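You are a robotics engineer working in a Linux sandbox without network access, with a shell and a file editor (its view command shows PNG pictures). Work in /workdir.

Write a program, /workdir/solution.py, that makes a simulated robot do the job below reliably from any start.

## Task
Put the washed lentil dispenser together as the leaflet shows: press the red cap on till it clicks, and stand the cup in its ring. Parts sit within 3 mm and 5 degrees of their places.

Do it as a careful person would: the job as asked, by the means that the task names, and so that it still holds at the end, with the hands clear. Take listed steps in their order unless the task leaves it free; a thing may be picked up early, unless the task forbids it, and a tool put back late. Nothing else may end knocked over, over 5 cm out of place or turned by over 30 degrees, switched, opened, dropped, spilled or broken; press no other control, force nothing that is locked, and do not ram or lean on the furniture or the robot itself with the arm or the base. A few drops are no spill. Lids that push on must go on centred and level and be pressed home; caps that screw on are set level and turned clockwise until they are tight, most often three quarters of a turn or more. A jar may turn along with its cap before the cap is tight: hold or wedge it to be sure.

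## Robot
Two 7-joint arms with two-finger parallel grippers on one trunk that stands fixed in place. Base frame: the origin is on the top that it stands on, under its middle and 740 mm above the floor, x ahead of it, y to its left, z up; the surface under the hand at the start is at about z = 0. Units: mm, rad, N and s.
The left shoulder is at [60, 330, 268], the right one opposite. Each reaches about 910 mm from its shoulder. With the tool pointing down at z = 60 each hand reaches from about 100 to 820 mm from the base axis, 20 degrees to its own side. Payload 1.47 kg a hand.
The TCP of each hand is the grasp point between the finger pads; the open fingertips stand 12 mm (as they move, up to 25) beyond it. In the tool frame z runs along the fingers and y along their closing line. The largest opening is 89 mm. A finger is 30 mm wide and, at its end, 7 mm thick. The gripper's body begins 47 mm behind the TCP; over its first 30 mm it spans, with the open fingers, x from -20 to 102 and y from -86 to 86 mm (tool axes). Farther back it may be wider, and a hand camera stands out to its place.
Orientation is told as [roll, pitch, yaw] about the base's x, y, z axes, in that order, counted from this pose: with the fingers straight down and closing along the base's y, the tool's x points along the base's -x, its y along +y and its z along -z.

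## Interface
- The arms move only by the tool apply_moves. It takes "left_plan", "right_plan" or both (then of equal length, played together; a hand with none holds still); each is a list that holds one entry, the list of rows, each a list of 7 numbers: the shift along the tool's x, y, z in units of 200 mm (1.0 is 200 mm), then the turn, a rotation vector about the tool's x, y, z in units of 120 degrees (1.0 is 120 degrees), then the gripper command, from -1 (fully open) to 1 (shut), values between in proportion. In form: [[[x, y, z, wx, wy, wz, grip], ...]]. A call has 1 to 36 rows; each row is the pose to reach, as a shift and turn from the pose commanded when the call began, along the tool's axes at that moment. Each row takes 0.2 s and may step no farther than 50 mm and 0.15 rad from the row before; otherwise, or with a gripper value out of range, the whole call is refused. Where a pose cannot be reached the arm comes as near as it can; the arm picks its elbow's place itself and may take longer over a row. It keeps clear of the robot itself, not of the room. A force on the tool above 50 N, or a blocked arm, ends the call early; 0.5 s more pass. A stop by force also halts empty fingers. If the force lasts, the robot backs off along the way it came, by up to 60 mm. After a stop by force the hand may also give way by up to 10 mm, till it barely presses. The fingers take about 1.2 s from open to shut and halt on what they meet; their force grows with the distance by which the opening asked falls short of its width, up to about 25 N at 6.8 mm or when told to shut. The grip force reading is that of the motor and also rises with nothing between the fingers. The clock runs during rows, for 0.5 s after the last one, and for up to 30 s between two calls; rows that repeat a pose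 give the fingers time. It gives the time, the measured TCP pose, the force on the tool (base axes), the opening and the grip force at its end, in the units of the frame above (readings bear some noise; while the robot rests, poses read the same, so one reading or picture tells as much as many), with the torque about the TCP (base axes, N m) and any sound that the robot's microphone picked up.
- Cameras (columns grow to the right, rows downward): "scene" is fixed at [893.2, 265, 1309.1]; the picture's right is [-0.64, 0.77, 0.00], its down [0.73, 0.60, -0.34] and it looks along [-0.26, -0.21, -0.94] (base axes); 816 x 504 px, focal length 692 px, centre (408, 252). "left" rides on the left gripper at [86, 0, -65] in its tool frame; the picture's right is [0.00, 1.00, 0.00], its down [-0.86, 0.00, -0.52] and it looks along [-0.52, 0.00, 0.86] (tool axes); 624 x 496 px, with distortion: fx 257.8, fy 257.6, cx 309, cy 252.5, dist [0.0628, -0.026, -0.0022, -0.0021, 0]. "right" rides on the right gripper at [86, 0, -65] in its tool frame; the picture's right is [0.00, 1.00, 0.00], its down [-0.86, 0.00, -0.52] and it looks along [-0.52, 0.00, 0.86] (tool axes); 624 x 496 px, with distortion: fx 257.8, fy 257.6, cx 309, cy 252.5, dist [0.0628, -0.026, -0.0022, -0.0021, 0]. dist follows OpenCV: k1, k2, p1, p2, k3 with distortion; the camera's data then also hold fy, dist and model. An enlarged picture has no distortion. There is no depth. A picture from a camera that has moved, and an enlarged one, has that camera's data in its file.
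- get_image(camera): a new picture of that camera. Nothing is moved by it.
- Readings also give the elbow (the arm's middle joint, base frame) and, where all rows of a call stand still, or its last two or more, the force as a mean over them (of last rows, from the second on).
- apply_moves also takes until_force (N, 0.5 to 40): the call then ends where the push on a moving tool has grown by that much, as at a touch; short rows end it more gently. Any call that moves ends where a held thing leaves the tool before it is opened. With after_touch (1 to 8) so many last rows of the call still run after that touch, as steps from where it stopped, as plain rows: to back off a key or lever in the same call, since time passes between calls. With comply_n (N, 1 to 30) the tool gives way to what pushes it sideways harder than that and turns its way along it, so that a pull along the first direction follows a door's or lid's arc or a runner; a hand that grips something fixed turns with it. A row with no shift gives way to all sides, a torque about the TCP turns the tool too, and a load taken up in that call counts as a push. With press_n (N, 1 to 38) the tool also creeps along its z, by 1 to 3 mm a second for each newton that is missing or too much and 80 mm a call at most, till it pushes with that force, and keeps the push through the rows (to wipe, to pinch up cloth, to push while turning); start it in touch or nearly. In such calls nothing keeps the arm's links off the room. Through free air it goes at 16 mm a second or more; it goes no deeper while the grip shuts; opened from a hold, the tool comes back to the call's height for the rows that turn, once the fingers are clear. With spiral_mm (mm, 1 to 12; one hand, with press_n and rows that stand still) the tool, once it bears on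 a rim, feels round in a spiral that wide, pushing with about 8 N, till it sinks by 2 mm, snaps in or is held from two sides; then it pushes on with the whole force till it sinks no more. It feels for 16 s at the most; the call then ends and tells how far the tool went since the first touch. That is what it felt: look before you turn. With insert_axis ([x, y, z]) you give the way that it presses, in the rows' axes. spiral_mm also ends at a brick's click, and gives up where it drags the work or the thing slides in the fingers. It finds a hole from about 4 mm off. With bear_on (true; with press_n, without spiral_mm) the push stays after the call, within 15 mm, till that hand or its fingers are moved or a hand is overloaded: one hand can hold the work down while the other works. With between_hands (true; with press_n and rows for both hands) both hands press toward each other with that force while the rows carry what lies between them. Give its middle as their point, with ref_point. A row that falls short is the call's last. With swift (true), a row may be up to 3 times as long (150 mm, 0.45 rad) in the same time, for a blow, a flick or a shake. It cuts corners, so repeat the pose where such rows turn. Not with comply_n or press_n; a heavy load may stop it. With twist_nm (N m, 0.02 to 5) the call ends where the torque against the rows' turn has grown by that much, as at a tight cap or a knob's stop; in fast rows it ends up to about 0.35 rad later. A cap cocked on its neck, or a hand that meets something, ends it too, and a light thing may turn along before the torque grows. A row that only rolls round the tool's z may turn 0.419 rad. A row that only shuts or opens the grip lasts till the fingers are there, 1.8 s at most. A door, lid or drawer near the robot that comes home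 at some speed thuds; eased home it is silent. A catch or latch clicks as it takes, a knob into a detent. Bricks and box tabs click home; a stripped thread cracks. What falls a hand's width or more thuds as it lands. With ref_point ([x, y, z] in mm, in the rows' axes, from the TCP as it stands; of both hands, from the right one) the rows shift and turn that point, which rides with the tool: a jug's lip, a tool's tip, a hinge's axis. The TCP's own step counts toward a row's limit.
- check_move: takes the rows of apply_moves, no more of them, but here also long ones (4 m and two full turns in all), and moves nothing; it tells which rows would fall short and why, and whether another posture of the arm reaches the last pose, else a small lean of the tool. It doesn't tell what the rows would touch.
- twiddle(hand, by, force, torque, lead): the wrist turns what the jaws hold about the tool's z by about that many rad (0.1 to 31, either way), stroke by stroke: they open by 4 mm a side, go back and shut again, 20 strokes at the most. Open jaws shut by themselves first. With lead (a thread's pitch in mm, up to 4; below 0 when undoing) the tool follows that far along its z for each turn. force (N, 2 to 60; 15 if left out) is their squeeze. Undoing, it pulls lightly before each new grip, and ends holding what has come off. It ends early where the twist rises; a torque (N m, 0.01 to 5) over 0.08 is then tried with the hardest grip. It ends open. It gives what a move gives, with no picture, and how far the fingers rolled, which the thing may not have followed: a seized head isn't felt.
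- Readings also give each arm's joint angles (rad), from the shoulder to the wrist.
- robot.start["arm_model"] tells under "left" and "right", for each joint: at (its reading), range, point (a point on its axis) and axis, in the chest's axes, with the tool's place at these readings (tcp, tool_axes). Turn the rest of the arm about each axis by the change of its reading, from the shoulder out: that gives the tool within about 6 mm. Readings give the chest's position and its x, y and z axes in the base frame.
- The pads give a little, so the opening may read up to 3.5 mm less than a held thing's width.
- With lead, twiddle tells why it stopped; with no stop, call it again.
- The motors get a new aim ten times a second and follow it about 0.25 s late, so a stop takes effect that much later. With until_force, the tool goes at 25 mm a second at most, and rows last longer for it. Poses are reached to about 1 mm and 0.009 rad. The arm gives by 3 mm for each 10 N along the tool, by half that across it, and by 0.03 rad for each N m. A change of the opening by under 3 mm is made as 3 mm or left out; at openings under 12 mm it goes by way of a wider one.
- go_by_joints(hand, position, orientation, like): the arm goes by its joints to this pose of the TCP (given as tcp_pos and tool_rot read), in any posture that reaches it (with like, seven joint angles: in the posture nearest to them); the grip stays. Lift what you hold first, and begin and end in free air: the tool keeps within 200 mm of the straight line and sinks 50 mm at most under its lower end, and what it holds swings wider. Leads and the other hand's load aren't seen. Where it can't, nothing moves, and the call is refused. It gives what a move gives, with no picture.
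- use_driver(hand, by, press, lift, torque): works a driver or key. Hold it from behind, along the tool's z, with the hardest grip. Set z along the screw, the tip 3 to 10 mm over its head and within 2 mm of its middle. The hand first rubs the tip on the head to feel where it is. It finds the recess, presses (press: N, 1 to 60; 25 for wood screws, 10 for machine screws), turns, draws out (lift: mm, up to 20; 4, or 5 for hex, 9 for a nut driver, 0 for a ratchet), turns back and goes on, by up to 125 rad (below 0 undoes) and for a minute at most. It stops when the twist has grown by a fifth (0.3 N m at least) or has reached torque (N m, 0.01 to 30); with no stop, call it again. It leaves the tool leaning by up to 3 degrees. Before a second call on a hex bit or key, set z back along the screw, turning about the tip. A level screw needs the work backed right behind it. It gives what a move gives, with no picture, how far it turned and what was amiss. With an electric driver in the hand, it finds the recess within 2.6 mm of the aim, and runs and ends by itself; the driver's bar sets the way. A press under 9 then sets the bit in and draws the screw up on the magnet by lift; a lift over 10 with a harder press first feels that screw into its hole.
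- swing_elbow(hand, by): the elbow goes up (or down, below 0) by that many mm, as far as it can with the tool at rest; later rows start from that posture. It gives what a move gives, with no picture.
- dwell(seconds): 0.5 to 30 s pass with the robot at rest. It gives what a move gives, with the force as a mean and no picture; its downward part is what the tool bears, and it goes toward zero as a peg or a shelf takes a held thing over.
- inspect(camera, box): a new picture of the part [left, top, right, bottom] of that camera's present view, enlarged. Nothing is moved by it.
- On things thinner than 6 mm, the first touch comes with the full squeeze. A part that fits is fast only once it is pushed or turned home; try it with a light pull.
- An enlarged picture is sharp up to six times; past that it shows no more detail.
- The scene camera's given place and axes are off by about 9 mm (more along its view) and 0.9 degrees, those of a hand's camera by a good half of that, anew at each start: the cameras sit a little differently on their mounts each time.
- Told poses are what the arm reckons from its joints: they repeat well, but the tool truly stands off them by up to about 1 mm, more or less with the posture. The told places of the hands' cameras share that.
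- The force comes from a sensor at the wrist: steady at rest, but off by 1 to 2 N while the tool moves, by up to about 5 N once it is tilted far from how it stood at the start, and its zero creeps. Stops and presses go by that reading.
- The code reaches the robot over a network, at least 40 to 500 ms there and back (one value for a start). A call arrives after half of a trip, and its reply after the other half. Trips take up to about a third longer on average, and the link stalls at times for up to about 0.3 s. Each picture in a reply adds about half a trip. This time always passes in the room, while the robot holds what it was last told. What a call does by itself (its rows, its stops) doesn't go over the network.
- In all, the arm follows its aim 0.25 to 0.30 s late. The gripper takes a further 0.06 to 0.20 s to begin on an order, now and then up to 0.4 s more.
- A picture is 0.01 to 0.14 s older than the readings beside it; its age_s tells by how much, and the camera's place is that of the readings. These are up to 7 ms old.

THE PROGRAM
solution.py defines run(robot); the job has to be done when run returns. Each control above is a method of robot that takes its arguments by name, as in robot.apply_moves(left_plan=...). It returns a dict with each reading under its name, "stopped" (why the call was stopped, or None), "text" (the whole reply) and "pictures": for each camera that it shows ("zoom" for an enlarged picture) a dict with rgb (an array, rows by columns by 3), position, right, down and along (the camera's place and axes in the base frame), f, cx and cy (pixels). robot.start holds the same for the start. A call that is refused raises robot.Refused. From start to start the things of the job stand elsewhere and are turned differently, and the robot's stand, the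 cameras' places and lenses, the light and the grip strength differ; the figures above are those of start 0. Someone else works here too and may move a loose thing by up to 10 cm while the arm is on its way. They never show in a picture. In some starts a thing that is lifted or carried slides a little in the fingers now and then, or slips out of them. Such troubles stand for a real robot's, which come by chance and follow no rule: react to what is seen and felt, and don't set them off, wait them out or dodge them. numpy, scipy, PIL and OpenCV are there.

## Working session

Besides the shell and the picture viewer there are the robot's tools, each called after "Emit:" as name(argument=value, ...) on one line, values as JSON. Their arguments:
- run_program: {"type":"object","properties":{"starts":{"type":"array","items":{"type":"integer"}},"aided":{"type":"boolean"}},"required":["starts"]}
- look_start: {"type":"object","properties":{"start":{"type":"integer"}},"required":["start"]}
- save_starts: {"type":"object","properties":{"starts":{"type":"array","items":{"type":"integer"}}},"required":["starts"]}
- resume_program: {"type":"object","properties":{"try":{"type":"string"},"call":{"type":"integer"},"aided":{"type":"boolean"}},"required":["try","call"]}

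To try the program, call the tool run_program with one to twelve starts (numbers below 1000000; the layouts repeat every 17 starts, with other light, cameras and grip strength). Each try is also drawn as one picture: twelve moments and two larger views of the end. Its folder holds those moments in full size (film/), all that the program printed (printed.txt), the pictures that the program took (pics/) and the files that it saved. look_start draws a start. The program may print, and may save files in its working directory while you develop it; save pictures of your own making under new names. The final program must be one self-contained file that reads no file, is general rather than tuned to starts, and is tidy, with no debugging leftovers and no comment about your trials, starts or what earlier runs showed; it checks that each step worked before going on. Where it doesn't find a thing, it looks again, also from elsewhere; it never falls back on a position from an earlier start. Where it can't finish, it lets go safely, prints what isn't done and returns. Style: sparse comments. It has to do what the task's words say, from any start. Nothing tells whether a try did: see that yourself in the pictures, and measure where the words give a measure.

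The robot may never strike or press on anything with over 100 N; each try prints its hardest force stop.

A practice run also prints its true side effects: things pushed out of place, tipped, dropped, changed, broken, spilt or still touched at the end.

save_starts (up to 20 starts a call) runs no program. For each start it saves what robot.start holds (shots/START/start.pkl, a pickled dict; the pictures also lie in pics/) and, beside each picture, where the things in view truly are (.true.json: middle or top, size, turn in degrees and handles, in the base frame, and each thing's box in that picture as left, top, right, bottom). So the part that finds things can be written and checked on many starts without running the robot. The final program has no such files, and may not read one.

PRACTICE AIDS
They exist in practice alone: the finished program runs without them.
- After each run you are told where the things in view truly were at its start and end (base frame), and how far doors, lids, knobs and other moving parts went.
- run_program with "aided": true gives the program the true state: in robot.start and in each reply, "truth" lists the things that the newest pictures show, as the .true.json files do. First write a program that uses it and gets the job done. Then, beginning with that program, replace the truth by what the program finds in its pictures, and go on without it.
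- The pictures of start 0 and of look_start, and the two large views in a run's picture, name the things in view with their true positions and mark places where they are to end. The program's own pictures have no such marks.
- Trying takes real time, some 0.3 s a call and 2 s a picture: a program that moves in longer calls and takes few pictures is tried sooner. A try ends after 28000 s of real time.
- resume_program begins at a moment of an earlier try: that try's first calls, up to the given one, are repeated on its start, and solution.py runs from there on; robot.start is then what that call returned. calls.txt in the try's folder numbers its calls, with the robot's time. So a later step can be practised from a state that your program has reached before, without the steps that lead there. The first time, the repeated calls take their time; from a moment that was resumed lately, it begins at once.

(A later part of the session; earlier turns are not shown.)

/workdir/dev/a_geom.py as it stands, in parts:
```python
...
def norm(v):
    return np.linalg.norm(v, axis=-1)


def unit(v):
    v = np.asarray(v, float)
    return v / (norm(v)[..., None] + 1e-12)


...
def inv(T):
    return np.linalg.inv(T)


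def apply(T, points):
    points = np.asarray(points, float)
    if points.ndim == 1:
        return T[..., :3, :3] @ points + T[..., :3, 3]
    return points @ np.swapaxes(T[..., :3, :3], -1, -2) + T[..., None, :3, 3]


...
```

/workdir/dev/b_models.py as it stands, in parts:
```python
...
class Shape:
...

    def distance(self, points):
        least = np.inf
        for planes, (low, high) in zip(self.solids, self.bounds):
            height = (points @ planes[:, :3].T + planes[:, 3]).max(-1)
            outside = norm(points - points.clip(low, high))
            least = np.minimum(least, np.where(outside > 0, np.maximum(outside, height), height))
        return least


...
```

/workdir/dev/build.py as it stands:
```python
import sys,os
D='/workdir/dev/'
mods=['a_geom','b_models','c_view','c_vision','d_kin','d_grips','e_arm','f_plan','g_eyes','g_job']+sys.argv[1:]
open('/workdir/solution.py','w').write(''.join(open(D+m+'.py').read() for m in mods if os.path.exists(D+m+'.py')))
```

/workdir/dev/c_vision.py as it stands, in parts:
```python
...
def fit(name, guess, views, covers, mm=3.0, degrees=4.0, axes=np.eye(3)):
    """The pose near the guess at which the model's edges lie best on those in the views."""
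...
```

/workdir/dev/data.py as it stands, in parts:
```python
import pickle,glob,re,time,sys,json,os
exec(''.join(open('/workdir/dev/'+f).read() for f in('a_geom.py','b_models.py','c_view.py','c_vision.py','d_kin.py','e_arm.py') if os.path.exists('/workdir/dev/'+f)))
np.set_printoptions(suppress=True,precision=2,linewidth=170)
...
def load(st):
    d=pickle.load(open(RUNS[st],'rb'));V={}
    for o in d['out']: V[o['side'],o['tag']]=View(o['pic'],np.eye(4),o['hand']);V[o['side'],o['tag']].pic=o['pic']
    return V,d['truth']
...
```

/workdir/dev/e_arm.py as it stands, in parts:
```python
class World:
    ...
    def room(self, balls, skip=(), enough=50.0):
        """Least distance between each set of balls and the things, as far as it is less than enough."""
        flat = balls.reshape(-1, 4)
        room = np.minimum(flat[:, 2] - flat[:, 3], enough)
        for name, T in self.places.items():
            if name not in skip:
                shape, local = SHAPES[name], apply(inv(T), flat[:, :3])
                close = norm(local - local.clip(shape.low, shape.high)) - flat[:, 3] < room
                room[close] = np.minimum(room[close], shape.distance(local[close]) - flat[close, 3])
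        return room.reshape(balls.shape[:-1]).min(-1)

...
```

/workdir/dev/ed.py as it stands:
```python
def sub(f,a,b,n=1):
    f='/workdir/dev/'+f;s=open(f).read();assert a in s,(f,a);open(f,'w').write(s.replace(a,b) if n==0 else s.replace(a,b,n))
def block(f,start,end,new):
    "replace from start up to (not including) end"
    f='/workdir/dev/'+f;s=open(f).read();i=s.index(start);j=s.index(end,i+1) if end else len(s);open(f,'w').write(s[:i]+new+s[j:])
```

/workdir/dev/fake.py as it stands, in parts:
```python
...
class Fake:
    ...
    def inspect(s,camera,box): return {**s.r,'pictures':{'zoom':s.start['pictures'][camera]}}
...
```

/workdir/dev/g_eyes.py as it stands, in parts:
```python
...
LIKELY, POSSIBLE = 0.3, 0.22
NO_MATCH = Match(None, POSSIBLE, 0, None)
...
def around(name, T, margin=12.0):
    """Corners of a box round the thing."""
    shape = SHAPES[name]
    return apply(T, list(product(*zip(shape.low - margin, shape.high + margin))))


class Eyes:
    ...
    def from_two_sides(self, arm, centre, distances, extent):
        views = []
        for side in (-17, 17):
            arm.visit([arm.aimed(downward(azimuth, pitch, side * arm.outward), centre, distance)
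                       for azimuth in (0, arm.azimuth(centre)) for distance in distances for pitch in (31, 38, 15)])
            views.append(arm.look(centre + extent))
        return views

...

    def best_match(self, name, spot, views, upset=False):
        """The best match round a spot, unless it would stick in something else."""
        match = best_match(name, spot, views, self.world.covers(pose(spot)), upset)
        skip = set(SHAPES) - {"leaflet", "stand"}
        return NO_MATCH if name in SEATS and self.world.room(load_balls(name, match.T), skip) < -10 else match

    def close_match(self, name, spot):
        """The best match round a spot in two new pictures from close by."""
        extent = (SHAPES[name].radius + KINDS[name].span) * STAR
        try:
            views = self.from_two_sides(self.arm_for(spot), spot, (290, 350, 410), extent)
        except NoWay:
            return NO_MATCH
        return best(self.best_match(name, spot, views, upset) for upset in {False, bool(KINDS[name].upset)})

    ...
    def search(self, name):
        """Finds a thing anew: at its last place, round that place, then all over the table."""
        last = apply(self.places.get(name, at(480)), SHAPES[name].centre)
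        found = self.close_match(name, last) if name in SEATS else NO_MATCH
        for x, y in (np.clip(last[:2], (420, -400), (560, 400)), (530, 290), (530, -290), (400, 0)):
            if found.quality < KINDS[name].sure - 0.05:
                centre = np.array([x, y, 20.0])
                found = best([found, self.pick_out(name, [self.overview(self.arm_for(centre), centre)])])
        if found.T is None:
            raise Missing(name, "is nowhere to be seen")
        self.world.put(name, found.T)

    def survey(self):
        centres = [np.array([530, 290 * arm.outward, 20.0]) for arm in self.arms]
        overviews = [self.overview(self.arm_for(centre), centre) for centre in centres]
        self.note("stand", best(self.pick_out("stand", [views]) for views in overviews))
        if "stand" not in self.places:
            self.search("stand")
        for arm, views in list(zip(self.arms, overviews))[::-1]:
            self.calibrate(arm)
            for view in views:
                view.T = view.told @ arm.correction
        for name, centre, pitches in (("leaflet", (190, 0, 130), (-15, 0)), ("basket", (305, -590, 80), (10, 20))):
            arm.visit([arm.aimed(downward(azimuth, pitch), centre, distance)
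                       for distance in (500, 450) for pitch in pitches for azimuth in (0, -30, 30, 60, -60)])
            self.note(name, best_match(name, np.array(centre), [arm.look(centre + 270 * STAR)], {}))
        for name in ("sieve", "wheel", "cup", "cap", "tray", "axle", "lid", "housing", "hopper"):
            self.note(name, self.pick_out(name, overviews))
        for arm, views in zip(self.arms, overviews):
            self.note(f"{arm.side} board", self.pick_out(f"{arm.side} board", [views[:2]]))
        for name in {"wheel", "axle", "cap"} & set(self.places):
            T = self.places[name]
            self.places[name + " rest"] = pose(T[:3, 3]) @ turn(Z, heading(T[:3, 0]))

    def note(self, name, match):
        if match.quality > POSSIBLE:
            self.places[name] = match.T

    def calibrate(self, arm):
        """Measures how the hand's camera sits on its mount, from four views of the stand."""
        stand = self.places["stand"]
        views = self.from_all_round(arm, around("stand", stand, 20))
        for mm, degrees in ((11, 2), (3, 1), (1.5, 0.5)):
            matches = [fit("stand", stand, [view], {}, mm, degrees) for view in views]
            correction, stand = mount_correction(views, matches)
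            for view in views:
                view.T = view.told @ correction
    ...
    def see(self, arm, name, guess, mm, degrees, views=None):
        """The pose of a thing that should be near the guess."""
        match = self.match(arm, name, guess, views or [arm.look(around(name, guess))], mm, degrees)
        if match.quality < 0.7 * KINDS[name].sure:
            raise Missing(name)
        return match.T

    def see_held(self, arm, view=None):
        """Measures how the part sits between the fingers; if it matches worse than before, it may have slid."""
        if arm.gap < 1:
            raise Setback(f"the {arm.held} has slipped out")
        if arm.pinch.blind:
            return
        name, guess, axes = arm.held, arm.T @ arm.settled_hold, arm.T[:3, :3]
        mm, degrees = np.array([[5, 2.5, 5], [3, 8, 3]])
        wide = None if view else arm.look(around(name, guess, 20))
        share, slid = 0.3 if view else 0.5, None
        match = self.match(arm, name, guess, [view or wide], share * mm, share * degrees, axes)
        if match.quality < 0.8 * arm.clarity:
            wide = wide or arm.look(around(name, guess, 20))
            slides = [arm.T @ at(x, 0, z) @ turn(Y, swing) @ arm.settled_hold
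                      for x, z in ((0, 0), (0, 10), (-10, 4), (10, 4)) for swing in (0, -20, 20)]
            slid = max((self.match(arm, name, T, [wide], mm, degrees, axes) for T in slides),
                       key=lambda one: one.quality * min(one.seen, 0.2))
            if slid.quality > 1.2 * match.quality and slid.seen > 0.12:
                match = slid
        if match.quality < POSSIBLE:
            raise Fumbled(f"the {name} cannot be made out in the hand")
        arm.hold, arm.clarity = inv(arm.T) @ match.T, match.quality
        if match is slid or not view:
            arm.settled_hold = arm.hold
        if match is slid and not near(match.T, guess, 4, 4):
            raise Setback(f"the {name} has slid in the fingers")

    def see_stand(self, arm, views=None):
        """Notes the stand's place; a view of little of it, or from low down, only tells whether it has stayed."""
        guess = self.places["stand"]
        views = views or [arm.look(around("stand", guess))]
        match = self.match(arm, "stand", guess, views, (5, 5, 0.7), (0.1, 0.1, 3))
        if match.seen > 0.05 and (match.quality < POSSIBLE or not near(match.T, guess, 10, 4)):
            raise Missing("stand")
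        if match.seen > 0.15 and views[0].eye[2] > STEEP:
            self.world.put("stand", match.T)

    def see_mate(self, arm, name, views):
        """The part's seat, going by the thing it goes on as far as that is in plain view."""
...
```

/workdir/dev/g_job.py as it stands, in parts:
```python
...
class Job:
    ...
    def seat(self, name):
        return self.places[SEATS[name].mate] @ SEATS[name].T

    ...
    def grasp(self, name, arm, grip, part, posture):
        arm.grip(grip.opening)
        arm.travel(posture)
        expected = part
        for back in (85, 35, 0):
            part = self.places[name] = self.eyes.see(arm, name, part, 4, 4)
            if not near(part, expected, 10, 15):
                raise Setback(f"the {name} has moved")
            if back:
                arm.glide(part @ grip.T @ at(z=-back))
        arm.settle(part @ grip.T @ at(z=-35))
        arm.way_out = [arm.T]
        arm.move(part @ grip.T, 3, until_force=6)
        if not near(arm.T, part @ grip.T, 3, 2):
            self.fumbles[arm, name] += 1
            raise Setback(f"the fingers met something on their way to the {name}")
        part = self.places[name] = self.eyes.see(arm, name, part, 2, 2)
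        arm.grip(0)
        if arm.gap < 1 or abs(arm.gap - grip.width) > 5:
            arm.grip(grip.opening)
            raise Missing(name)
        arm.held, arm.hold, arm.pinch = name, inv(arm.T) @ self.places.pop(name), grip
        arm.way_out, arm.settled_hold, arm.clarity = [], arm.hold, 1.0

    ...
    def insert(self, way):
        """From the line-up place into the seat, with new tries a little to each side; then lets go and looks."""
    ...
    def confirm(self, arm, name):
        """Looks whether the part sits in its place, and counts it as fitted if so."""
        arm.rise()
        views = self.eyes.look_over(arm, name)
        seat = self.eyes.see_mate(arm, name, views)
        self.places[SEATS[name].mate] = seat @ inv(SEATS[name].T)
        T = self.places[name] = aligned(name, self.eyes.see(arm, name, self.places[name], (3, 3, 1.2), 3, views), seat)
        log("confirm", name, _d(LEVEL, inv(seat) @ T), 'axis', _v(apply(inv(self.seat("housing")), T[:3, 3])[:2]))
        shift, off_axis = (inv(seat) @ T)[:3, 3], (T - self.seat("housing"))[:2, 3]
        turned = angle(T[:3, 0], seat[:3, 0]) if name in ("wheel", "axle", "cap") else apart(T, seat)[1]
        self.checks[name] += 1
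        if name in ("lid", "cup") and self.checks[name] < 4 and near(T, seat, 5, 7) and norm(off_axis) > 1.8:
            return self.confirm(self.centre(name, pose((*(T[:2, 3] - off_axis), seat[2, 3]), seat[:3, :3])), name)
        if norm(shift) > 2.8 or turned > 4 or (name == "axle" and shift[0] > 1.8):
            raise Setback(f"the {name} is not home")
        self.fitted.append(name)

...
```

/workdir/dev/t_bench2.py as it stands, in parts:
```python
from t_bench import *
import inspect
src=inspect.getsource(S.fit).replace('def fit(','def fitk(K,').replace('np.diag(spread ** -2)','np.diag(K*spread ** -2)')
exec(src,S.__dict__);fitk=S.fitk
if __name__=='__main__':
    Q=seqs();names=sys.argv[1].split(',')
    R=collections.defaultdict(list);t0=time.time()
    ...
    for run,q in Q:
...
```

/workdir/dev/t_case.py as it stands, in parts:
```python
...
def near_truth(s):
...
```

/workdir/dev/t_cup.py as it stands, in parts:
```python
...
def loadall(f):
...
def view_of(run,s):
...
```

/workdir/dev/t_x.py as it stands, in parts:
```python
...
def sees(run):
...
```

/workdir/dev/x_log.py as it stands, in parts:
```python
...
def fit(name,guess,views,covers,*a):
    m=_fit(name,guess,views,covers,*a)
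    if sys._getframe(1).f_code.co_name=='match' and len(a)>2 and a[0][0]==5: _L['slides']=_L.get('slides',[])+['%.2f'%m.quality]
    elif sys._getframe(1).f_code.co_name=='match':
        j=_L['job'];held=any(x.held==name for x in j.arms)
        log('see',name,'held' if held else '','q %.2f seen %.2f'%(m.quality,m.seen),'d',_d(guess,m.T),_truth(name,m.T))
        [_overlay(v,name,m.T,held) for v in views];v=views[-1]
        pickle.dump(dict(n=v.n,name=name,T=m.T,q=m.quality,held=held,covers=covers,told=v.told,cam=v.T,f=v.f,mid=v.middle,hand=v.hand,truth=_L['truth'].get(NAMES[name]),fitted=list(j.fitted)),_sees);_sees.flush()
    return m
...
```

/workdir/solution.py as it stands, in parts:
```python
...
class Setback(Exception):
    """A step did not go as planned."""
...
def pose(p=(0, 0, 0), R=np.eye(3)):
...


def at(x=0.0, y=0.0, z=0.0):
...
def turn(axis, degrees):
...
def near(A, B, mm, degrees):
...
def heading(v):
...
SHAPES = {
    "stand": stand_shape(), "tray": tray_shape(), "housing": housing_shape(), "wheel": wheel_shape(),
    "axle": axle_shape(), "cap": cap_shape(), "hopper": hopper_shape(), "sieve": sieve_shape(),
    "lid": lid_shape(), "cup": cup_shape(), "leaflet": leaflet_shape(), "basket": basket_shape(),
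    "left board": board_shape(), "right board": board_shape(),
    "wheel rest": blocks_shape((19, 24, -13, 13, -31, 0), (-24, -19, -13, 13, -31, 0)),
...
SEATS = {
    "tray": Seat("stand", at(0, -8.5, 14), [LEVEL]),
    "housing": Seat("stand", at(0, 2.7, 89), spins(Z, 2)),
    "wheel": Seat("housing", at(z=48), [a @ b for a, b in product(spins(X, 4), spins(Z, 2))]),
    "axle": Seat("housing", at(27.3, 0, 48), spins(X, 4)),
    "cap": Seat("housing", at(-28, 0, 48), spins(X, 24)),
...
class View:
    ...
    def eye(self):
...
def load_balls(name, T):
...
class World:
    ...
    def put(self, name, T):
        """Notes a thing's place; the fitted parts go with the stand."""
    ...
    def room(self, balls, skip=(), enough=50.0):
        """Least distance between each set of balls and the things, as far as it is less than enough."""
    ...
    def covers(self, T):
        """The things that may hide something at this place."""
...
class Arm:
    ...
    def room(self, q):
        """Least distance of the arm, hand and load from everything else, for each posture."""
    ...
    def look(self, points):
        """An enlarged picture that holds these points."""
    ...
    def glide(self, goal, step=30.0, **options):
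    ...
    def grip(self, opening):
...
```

```bash
cd /workdir/dev; cat > _e.py <<'E'
from ed import *
block('g_eyes.py','    def best_match(self, name, spot, views, upset=False):','    def close_match','''    def best_match(self, name, spot, views, upset=False):
        """The best match round a spot; it counts for less, or nothing, where it would stick in something else."""
        match = best_match(name, spot, views, self.world.covers(pose(spot)), upset)
        if name not in SEATS:
            return match
        fixture, part = (self.world.room(load_balls(name, match.T), set(SHAPES) - others)
                         for others in ({"leaflet", "stand"}, set(SEATS) - {name}))
        return NO_MATCH if fixture < -10 else match._replace(quality=match.quality * (0.7 if part < -6 else 1))

''')
sub('g_eyes.py','''        self.world.put(name, found.T)

''','''        self.world.put(name, found.T)
        if name + " rest" not in self.places:
            self.note_rest(name)

''')
sub('g_eyes.py','''        for name in {"wheel", "axle", "cap"} & set(self.places):
            T = self.places[name]
            self.places[name + " rest"] = pose(T[:3, 3]) @ turn(Z, heading(T[:3, 0]))

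    def note(self, name, match):
        if match.quality > POSSIBLE:
            self.places[name] = match.T
''','''
    def note(self, name, match):
        if match.quality > POSSIBLE:
            self.places[name] = match.T
            self.note_rest(name)

    def note_rest(self, name):
        """The small parts lie in rests, which the fingers have to keep clear of."""
        if name + " rest" in SHAPES:
            T = self.places[name]
            self.places[name + " rest"] = pose(T[:3, 3]) @ turn(Z, heading(T[:3, 0]))
''')
sub('g_eyes.py','''    def see_held(self, arm, view=None):''','''    def watch(self, arm, name, guess, views):
        """Adds a picture to the views of a part that should lie still, and measures it in all of them."""
        views.append(arm.look(around(name, guess)))
        T = self.places[name] = self.see(arm, name, guess, 4, 4, views[-1:])
        if not near(T, guess, 10, 15):
            raise Setback(f"the {name} has moved")
        if len(views) > 1:
            self.places[name] = self.see(arm, name, guess, 4, 4, views)
        return self.places[name]

    def see_held(self, arm, view=None):''')
sub('g_eyes.py','''        match = self.match(arm, "stand", guess, views, (5, 5, 0.7), (0.1, 0.1, 3))
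''','''        stayed, moved = (self.match(arm, "stand", guess, views, (mm, mm, 0.4), (0.1, 0.1, 0.6 * mm)) for mm in (0.5, 5))
        match = moved if moved.quality > (1.2 if len(views) == 1 else 1) * stayed.quality else stayed
''')
sub('g_job.py','''        expected = part
        for back in (85, 35, 0):
            part = self.places[name] = self.eyes.see(arm, name, part, 4, 4)
            if not near(part, expected, 10, 15):
                raise Setback(f"the {name} has moved")
            if back:
                arm.glide(part @ grip.T @ at(z=-back))
''','''        views = []
        for back in (85, 35):
            part = self.eyes.watch(arm, name, part, views)
            arm.glide(part @ grip.T @ at(z=-back))
        part = self.eyes.watch(arm, name, part, views)
''')
sub('g_job.py','''        part = self.places[name] = self.eyes.see(arm, name, part, 2, 2)
        arm.grip(0)
        if arm.gap < 1 or abs(arm.gap - grip.width) > 5:
            arm.grip(grip.opening)
''','''        self.eyes.watch(arm, name, part, views)
        arm.grip(0)
        if arm.gap < 1 or abs(arm.gap - grip.width) > 5:
            if arm.gap > grip.width:
                self.eyes.note_rest(name)
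            arm.grip(grip.opening)
''')
E
python _e.py; python build.py; sed -n '/def grasp/,/def take/p' g_job.py; python - <<'E'
import sys;sys.path.insert(0,'/workdir')
from solution import *
print(load_balls('cap',np.eye(4)).shape)
import inspect;print(inspect.getsource(load_balls),inspect.getsource(spread_points))
E
```

```text
    def grasp(self, name, arm, grip, part, posture):
        arm.grip(grip.opening)
        arm.travel(posture)
        views = []
        for back in (85, 35):
            part = self.eyes.watch(arm, name, part, views)
            arm.glide(part @ grip.T @ at(z=-back))
        part = self.eyes.watch(arm, name, part, views)
        arm.settle(part @ grip.T @ at(z=-35))
        arm.way_out = [arm.T]
        arm.move(part @ grip.T, 3, until_force=6)
        if not near(arm.T, part @ grip.T, 3, 2):
            self.fumbles[arm, name] += 1
            raise Setback(f"the fingers met something on their way to the {name}")
        self.eyes.watch(arm, name, part, views)
        arm.grip(0)
        if arm.gap < 1 or abs(arm.gap - grip.width) > 5:
            if arm.gap > grip.width:
                self.eyes.note_rest(name)
            arm.grip(grip.opening)
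            raise Missing(name)
        arm.held, arm.hold, arm.pinch = name, inv(arm.T) @ self.places.pop(name), grip
        arm.way_out, arm.settled_hold, arm.clarity = [], arm.hold, 1.0

    def take(self, name, way):
(60, 4)
def load_balls(name, T):
    return carried(T, np.insert(spread_points(name), 3, 0, axis=1))
 @cache
def spread_points(name):
    """Points all over the part, as far from each other as can be."""
    points = np.r_[SHAPES[name].corners, SHAPES[name].samples[:, :3]]
    chosen, gaps = [], norm(points - SHAPES[name].centre)
    for _ in range(60):
        chosen.append(points[gaps.argmax()])
        gaps = np.minimum(gaps, norm(points - chosen[-1]))
    return np.array(chosen)
```

```bash
cd /workdir/dev; cat > _e.py <<'E'
from ed import *
block('g_eyes.py','    def best_match(self, name, spot, views, upset=False):','    def close_match','''    def best_match(self, name, spot, views, upset=False):
        """The best match round a spot; it counts for less within another part, and for nothing in a fixture."""
        match = best_match(name, spot, views, self.world.covers(pose(spot)), upset)
        if name in SEATS and self.world.room(load_balls(name, match.T), set(SHAPES) - {"leaflet", "stand"}) < -10:
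            return NO_MATCH
        within = any(SHAPES[other].beyond(apply(inv(T) @ match.T, SHAPES[name].centre)) == 0
                     for other, T in self.places.items() if other in SEATS and other != name)
        return match._replace(quality=match.quality * (0.7 if within and name in SEATS else 1))

''')
sub('b_models.py','''    def distance(self, points):''','''    def beyond(self, points):
        """Distance from the box round the whole shape."""
        return norm(points - points.clip(self.low, self.high))

    def distance(self, points):''')
sub('e_arm.py','norm(local - local.clip(shape.low, shape.high)) - flat','shape.beyond(local) - flat')
sub('g_eyes.py','''        T = self.places[name] = self.see(arm, name, guess, 4, 4, views[-1:])
        if not near(T, guess, 10, 15):
            raise Setback(f"the {name} has moved")
        if len(views) > 1:
            self.places[name] = self.see(arm, name, guess, 4, 4, views)
        return self.places[name]
''','''        if len(views) > 1:
            self.see(arm, name, guess, 2, 2, views[-1:])
        T = self.places[name] = self.see(arm, name, guess, 4, 4, views)
        if not near(T, guess, 10, 15):
            raise Setback(f"the {name} has moved")
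        return T
''')
E
python _e.py; python build.py; sed -n 40,119p a_geom.py; cat t_find.py | head -40
```

```text
def norm(v):
    return np.linalg.norm(v, axis=-1)


def unit(v):
    v = np.asarray(v, float)
    return v / (norm(v)[..., None] + 1e-12)


def pose(p=(0, 0, 0), R=np.eye(3)):
    T = np.eye(4)
    T[:3, 3], T[:3, :3] = p, R
    return T


def at(x=0.0, y=0.0, z=0.0):
    return pose((x, y, z))


def rot(w):
    return cv2.Rodrigues(np.asarray(w, float))[0]


def turn(axis, degrees):
    return pose(R=rot(unit(axis) * np.radians(degrees)))


def rotvec(R):
    return Rotation.from_matrix(R).as_rotvec()


def inv(T):
    return np.linalg.inv(T)


def apply(T, points):
    points = np.asarray(points, float)
    if points.ndim == 1:
        return T[..., :3, :3] @ points + T[..., :3, 3]
    return points @ np.swapaxes(T[..., :3, :3], -1, -2) + T[..., None, :3, 3]


def nudged(T, step):
    """T after a shift and a turn about its own origin, both along the outer axes."""
    return pose(T[:3, 3] + step[:3], rot(step[3:]) @ T[:3, :3])


def difference(A, B):
    return np.r_[B[:3, 3] - A[:3, 3], rotvec(B[:3, :3] @ A[:3, :3].T)]


def apart(A, B):
    """Distance in mm and angle in degrees between two poses."""
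    step = difference(A, B)
    return norm(step[:3]), np.degrees(norm(step[3:]))


def near(A, B, mm, degrees):
    distance, angle = apart(A, B)
    return distance <= mm and angle <= degrees


def between(A, B, mm, radians=0.1):
    """Poses from A (left out) to B in steps no larger than the given ones."""
    step = difference(A, B)
    count = int(max(1, np.ceil(norm(step[:3]) / mm - 1e-6), np.ceil(norm(step[3:]) / radians)))
    return [nudged(A, step * k / count) for k in range(1, count + 1)]


def heading(v):
    return np.degrees(np.arctan2(v[1], v[0]))


def angle(a, b):
    return np.degrees(np.arccos(np.clip(unit(a) @ unit(b), -1, 1)))


def spins(axis, count):
from data import *
cal=pickle.load(open('cal.pkl','rb'))
SYM={'housing':(Z,2),'wheel':None,'hopper':(Z,2),'sieve':(Z,2),'lid':(Z,4),'left board':(Z,2),'right board':(Z,2),'basket':(Z,2)}
def err(n,T,tr):
    if NAMES[n] not in tr: return ''
    t=tr[NAMES[n]];c=apply(T,SHAPES[n].centre);yaw=heading(T[:3,0])-t['yaw']-{'wheel':90,'cap':-90}.get(n,0);f=KINDS[n].folds;yaw=(yaw+180/f)%(360/f)-180/f
    tl=angle(T[:3,2],Z)-t['tilt'] if n not in('wheel','axle','cap') else 0
    d=c-t['centre'];d[2]*=n!='left board'
    return (norm(d),yaw,tl)
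res={};bad=[]
only=sys.argv[1].split(',') if len(sys.argv)>1 and sys.argv[1]!='all' else None
for st in sorted(RUNS) if len(sys.argv)<3 else map(int,sys.argv[2:]):
    V,tr=load(st)
    for (s,_),v in V.items(): v.T=v.told@cal[st,s]
    places={'stand':true_pose('stand',tr)}
    for n in('leaflet','basket','sieve','wheel','cup','cap','tray','axle','lid','housing','hopper','left board','right board'):
        if NAMES[n] not in tr: continue
        if only and n not in only: places[n]=true_pose(n,tr);continue
        t0=time.time();side='left' if tr[NAMES[n]]['centre'][1]>0 else 'right'
        wide=[V[side,'wide0'],V[side,'wide1']] if n not in('leaflet','basket') else [V['right',n]]
        zoom=[V[side,NAMES[n]+'1']] if (side,NAMES[n]+'1') in V else []
        spots=colour_spots(n,wide,places);c=np.array(tr[NAMES[n]]['centre'])
        if n in('leaflet','basket'): spots=[np.array([190,0,0] if n=='leaflet' else [305,-590,0])]
        rank=[round(norm((s-c)[:2])) for s in spots]
        if not spots: print(st,n,'no spot');continue
        k=int(np.argmin(rank));span={'cup':42,'axle':42,'leaflet':100,'basket':70,'left board':70,'right board':70}.get(n,.3*KINDS[n].patch)
        views=wide+zoom
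        ms=[fit(n,T,views,places,max(4,SHAPES[n].radius/25),6 if 'board' not in n and n not in('leaflet','basket') else(.2,.2,2)) for T in sweep(n,resting_poses(n),spots[k],span,views)]
        ms.sort(key=lambda m:-m.quality);m=ms[0];places[n]=m.T;e=err(n,m.T,tr)
        other=[x.quality for x in ms if not near(x.T,m.T,2,5)]
        res.setdefault(n,[]).append((m.quality,other[0] if other else 0,*e,k,rank[k],time.time()-t0))
        if e[0]>3.5 or abs(e[1])>3 or abs(e[2])>3 or k>0: print(st,n,'q %.2f'%m.quality,np.array(e),rank);bad.append(overlay(views[-1],[(n,m.T)],.5))
for n,r in res.items(): r=np.abs(r);print('%-12s'%n,'q',r[:,0].min().round(2),np.median(r[:,0]).round(2),'lead',(r[:,0]-r[:,1]).min().round(2),'med',np.median(r[:,2:],0),'max',r[:,6].max())
if bad: sheet(bad[:20],5)
```

```bash
cd /workdir/dev; W=150 ./lg 039_start48 775 926 'see|confirm' | grep -v held; grep -h "confirm [a-z]* [-0-9]" ../runs/03[789]_*/log.txt | python -c "
import sys,collections,numpy as np
R=collections.defaultdict(list)
for l in sys.stdin:
    w=l.split();a,b=w[3].split('|');R[w[2]].append([float(x) for x in (a+','+b).split(',')])
np.set_printoptions(suppress=True,precision=1,linewidth=170)
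for k,v in R.items():
    v=np.array(v);print(k,len(v),'mean',v.mean(0),'sd',v.std(0),'top norms',np.sort(np.linalg.norm(v[:,:3],axis=1))[::-1][:7])
"
```

```text
780 see stand  q 0.56 seen 0.21 d 0.1,-0.2,-0.5|-0.1,0,0.1 err -1.2,-1.2,-2.7 y 59.4/60 t 0.2/0
781 see hopper  q 0.41 seen 0.21 d 0.6,0.3,0|0.1,0,0.1 err -0.6,-0.2,-1.9 y 59.7/60 t 0.3/0
781 see sieve  q 0.67 seen 0.79 d 0,-0.5,-0.4|0.3,-0.1,-0.1 err -0.4,0.4,-0.7 y 59.8/-120 t 0.4/0
781 confirm sieve -0.2,-0.1,1.8|0,-0.3,0.1 axis -0.6,-1
786 see lid  q 0.63 seen 0.55 d 1.2,1.1,0.6|-0.2,1,0.1 err 0.2,0,0.2 y -121.8/-32 t 0.3/0
789 see lid  q 0.61 seen 0.55 d 0.1,0.1,0|0,0.2,0 err 0.4,0.1,0.3 y -121.8/-32 t 0.4/0
792 see lid  q 0.59 seen 0.48 d 0.1,0.2,-0.4|0.2,0.1,-0.1 err 0.5,0.3,-0.1 y -121.9/-32 t 0.4/0
798 see lid  q 0.56 seen 0.46 d 0.5,0,0|0.1,0,0 err 1,0.3,-0.1 y -121.9/-32 t 0.3/0
808 see stand  q 0.59 seen 0.17 d 0.2,0.8,0.4|0,0.1,0.1 err -1,-0.5,-2.3 y 59.5/60 t 0.3/0
811 see sieve  q 0.63 seen 0.28 d 0.1,-0.3,-0.4|0.1,0,-0.3 err 0.1,0.8,-0.6 y 59.6/-120 t 0.6/0
814 see sieve  q 0.77 seen 0.11 d 0.7,-0.4,0|0,-0.1,-0.3 err 0.7,0.7,-0.3 y 59.6/-120 t 0.4/0
819 see sieve  q 0.77 seen 0.12 d 0.7,-0.5,-0.1|0,-0.1,-0.3 err 0.8,0.6,-0.3 y 59.6/-120 t 0.4/0
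841 see stand  q 0.47 seen 0.96 d 0,0,0.4|0.2,0,0 err -1,-0.6,-1.9 y 59.4/60 t 0.3/0
841 see sieve  q 0.43 seen 0.30 d -0.7,-1.3,0.5|0,0,0.2 err -0.7,-0.9,0.6 y 60.1/-120 t 0.6/0
841 see lid  q 0.36 seen 2.11 d -1.2,-1.2,0|-0.4,0.5,0.2 err -0.3,-0.5,0.3 y -120.0/-30 t 0.5/0
841 confirm lid 0.5,0,-0.8|0,0.6,-0.1 axis -1.7,-1.1
848 see lid  q 0.59 seen 0.55 d -1.3,-0.5,-0.2|-0.6,-0.8,0.1 err -1.8,-0.8,0 y -30.0/-30 t 0.7/0
851 see lid  q 0.58 seen 0.55 d 0,0,-0.3|0,0,0 err -1.7,-0.8,-0.2 y -30.0/-30 t 0.7/0
854 see lid  q 0.54 seen 0.50 d -0.2,0.3,0.4|0.2,0.3,-0.2 err -1.9,-0.6,0.2 y -30.1/-30 t 0.5/0
860 see lid  q 0.52 seen 0.41 d 0.1,0.3,0.3|0.1,-0.2,0 err -1.8,-0.4,0.5 y -30.1/-30 t 0.4/0
883 see stand  q 0.50 seen 0.94 d 0.4,-0.6,1|0,-0.2,-0.1 err -0.8,-1.2,-1 y 59.4/60 t 0.1/0
883 see sieve  q 0.54 seen 0.32 d -1.6,2.5,0.5|-0.2,0.1,0 err -0.7,-1.9,2 y 60.0/-120 t 0.3/0
883 see lid  q 0.44 seen 1.83 d -2,0.2,-0.1|-0.8,-0.8,-0.2 err -1.3,-0.4,0.3 y 59.9/-30 t 0.6/0
883 confirm lid 1.1,1.2,-2.2|-0.7,0.2,-0.1 axis 0.3,2.8
889 see lid  q 0.54 seen 0.36 d 1.5,3.1,-4.9|1.4,0.8,0.1 err 0.4,2.3,-4.6 y 150.0/-30 t 1.3/0
892 see lid  q 0.56 seen 0.33 d 0.1,0.5,-0.7|0.4,0.1,0.2 err 0.6,2.7,-5.3 y 150.2/-30 t 1.7/0
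895 see lid  q 0.62 seen 0.26 d 0.4,0.9,0.4|-0.4,-0.3,0.3 err 0.9,3.7,-4.9 y 150.5/-30 t 1.2/0
901 see lid  q 0.59 seen 0.24 d 0.7,-0.2,1.2|-0.3,0.1,0.3 err 1.6,3.6,-3.6 y 150.8/-30 t 0.9/0
924 see stand  q 0.47 seen 0.92 d 0.1,0.4,-0.3|0,0.1,0 err -0.6,-0.8,-1.2 y 59.4/60 t 0.1/0
924 see sieve  q 0.57 seen 0.10 d 1.4,-0.8,-0.3|0.1,0.1,-0.8 err -0.9,-1.4,1.5 y 59.2/-120 t 0.4/0
924 see lid  q 0.35 seen 1.88 d 1.5,0.1,-1.6|-0.3,-0.5,-0.8 err 0.1,-0.7,-0.5 y 59.2/-30 t 0.5/0
924 confirm lid 0.3,-1.2,-2.5|-0.8,0.1,0 axis -0.5,-1.2
tray 32 mean [-0.   0.5  0.6  0.3 -0.1  0. ] sd [0.6 2.2 1.1 1.7 1.1 0.4] top norms [8.7 8.6 5.3 3.3 2.4 2.1 1.7]
housing 27 mean [-0.2 -0.2 -0.8 -0.1  0.   0. ] sd [0.3 0.4 0.6 0.2 0.2 0.2] top norms [1.9 1.8 1.7 1.6 1.4 1.4 1.3]
wheel 27 mean [-0.   0.1 -0.1 -0.7  0.   0. ] sd [0.3 0.4 0.5 3.3 0.3 0.3] top norms [1.3 1.3 1.  1.  1.  1.  0.9]
axle 29 mean [ 0.4 -0.1  0.9  0.  -0.2  0. ] sd [1.1 0.3 0.5 0.3 0.7 0.4] top norms [5.3 4.1 1.9 1.8 1.6 1.5 1.4]
cap 26 mean [-1.1 -0.1  0.3 -0.  -0.4 -0.3] sd [0.6 0.5 0.4 0.3 0.3 0.3] top norms [2.4 2.2 2.1 2.  1.8 1.6 1.6]
hopper 26 mean [-0.   0.   0.4  0.   0.   0.1] sd [0.5 0.4 0.6 0.3 0.4 0.2] top norms [2.5 1.4 1.3 1.3 1.2 1.1 1.1]
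sieve 26 mean [-0.1  0.  -0.3 -0.   0.1 -0.2] sd [0.6 0.6 0.7 0.2 0.4 0.5] top norms [1.8 1.6 1.5 1.5 1.5 1.4 1.4]
lid 31 mean [ 0.1  0.   0.2  0.  -0.1  0.1] sd [0.9 0.9 1.1 0.4 0.5 0.3] top norms [3.1 2.8 2.7 2.7 2.5 2.5 2.4]
cup 20 mean [-0.5 -0.5  0.3 -0.2  0.1  0.2] sd [0.9 1.3 0.5 0.6 0.3 0.5] top norms [3.  2.7 2.7 2.4 2.3 2.3 2.2]
```

```bash
cd /workdir/dev; export OMP_NUM_THREADS=1 OPENBLAS_NUM_THREADS=1; cat > t_bench3.py <<'E'
from t_bench2 import *
rg=np.random.default_rng(0)
R=collections.defaultdict(list);t0=time.time();ratios=collections.defaultdict(list)
for run in sorted(glob.glob('/workdir/runs/03[789]_*')):
    ss=loadall(run+'/sees.pkl');cnt=collections.Counter((s['n'],s['name']) for s in ss)
    P=pickle.load(open(sorted(glob.glob(run+'/state*.pkl'))[0],'rb'))['places']['stand']
    for i,s in enumerate(ss):
        n=s['name']
        if not s['truth'] or s['held'] or s['q']<.3 or n!='stand' or s['cam'][2,3]<200 or s['seen']<.15 if 'seen' in s else (not s['truth'] or s['q']<.3 or n!='stand' or s['cam'][2,3]<200): continue
        if len(s['fitted']) in(0,7,8,9) or i%2: continue
        v=view_of(run,s)
        if v is None: continue
        G=near_truth(s)
        if norm((G-P)[:2,3])>2: continue
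        c=apply(G,(0,0,100));e=lambda T:norm((apply(T,(0,0,100))-c)[:2]);ez=lambda T:abs((apply(T,(0,0,100))-c)[2])
        cov=s['covers']
        for case,g in(('stay',P),('move',at(*4*unit(rg.normal(size=2)),0)@P)):
            for z,t in((.4,.1),(.03,.01)):
                tight,loose=(fit(n,g,[v],cov,(mm,mm,z),(t,t,.6*mm)) for mm in(.5,5))
                if loose.seen<.15: break
                T=loose.T if loose.quality>1.2*tight.quality else tight.T
                R[case,z,'guess'].append(e(g));R[case,z,'loose'].append(e(loose.T));R[case,z,'rule'].append(e(T));R[case,z,'z'].append(ez(T))
for k in R: print(k,len(R[k]),np.percentile(R[k],[50,80,95,100]).round(1))
print(time.time()-t0)
E
python t_bench3.py
```

```text
('stay', 0.4, 'guess') 224 [0.9 1.1 1.5 1.6]
('stay', 0.4, 'loose') 224 [0.8 1.3 1.7 6.2]
('stay', 0.4, 'rule') 224 [0.7 1.1 1.5 1.8]
('stay', 0.4, 'z') 224 [0.2 0.5 1.  1.6]
('stay', 0.03, 'guess') 224 [0.9 1.1 1.5 1.6]
('stay', 0.03, 'loose') 224 [0.8 1.3 2.  6.4]
('stay', 0.03, 'rule') 224 [0.7 1.2 1.6 2.6]
('stay', 0.03, 'z') 224 [0.3 0.7 1.1 1.4]
('move', 0.4, 'guess') 224 [4.  4.6 5.  5.4]
('move', 0.4, 'loose') 224 [0.8 1.3 1.7 2.7]
('move', 0.4, 'rule') 224 [0.9 1.4 2.2 4.6]
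('move', 0.4, 'z') 224 [0.2 0.6 1.1 1.6]
('move', 0.03, 'guess') 224 [4.  4.6 5.  5.4]
('move', 0.03, 'loose') 224 [0.8 1.3 1.9 3.1]
('move', 0.03, 'rule') 224 [0.9 1.5 2.4 4.6]
('move', 0.03, 'z') 224 [0.3 0.7 1.1 1.4]
74.93894958496094
```

```bash
cd /workdir/dev; cat > _e.py <<'E'
from ed import *
sub('g_eyes.py','(mm, mm, 0.4), (0.1, 0.1, 0.6 * mm))','(mm, mm, 0.1), (0.03, 0.03, 0.6 * mm))')
sub('g_job.py','''        seat = self.eyes.see_mate(arm, name, views)
''','''        seat = self.seat(name) if name == "lid" else self.eyes.see_mate(arm, name, views)
''')
sub('x_log.py',"""    if sys._getframe(1).f_code.co_name=='match' and len(a)>2""","""    if sys._getframe(1).f_code.co_name=='match' and len(a)>2""")
sub('x_log.py',"""'q %.2f seen %.2f'%(m.quality,m.seen),'d',""","""'q %.2f seen %.2f'%(m.quality,m.seen),'v%d'%len(views),'d',""")
E
python _e.py; python build.py x_log; python -m pyflakes ../solution.py 2>/dev/null | head
```

```text
(no output)
```

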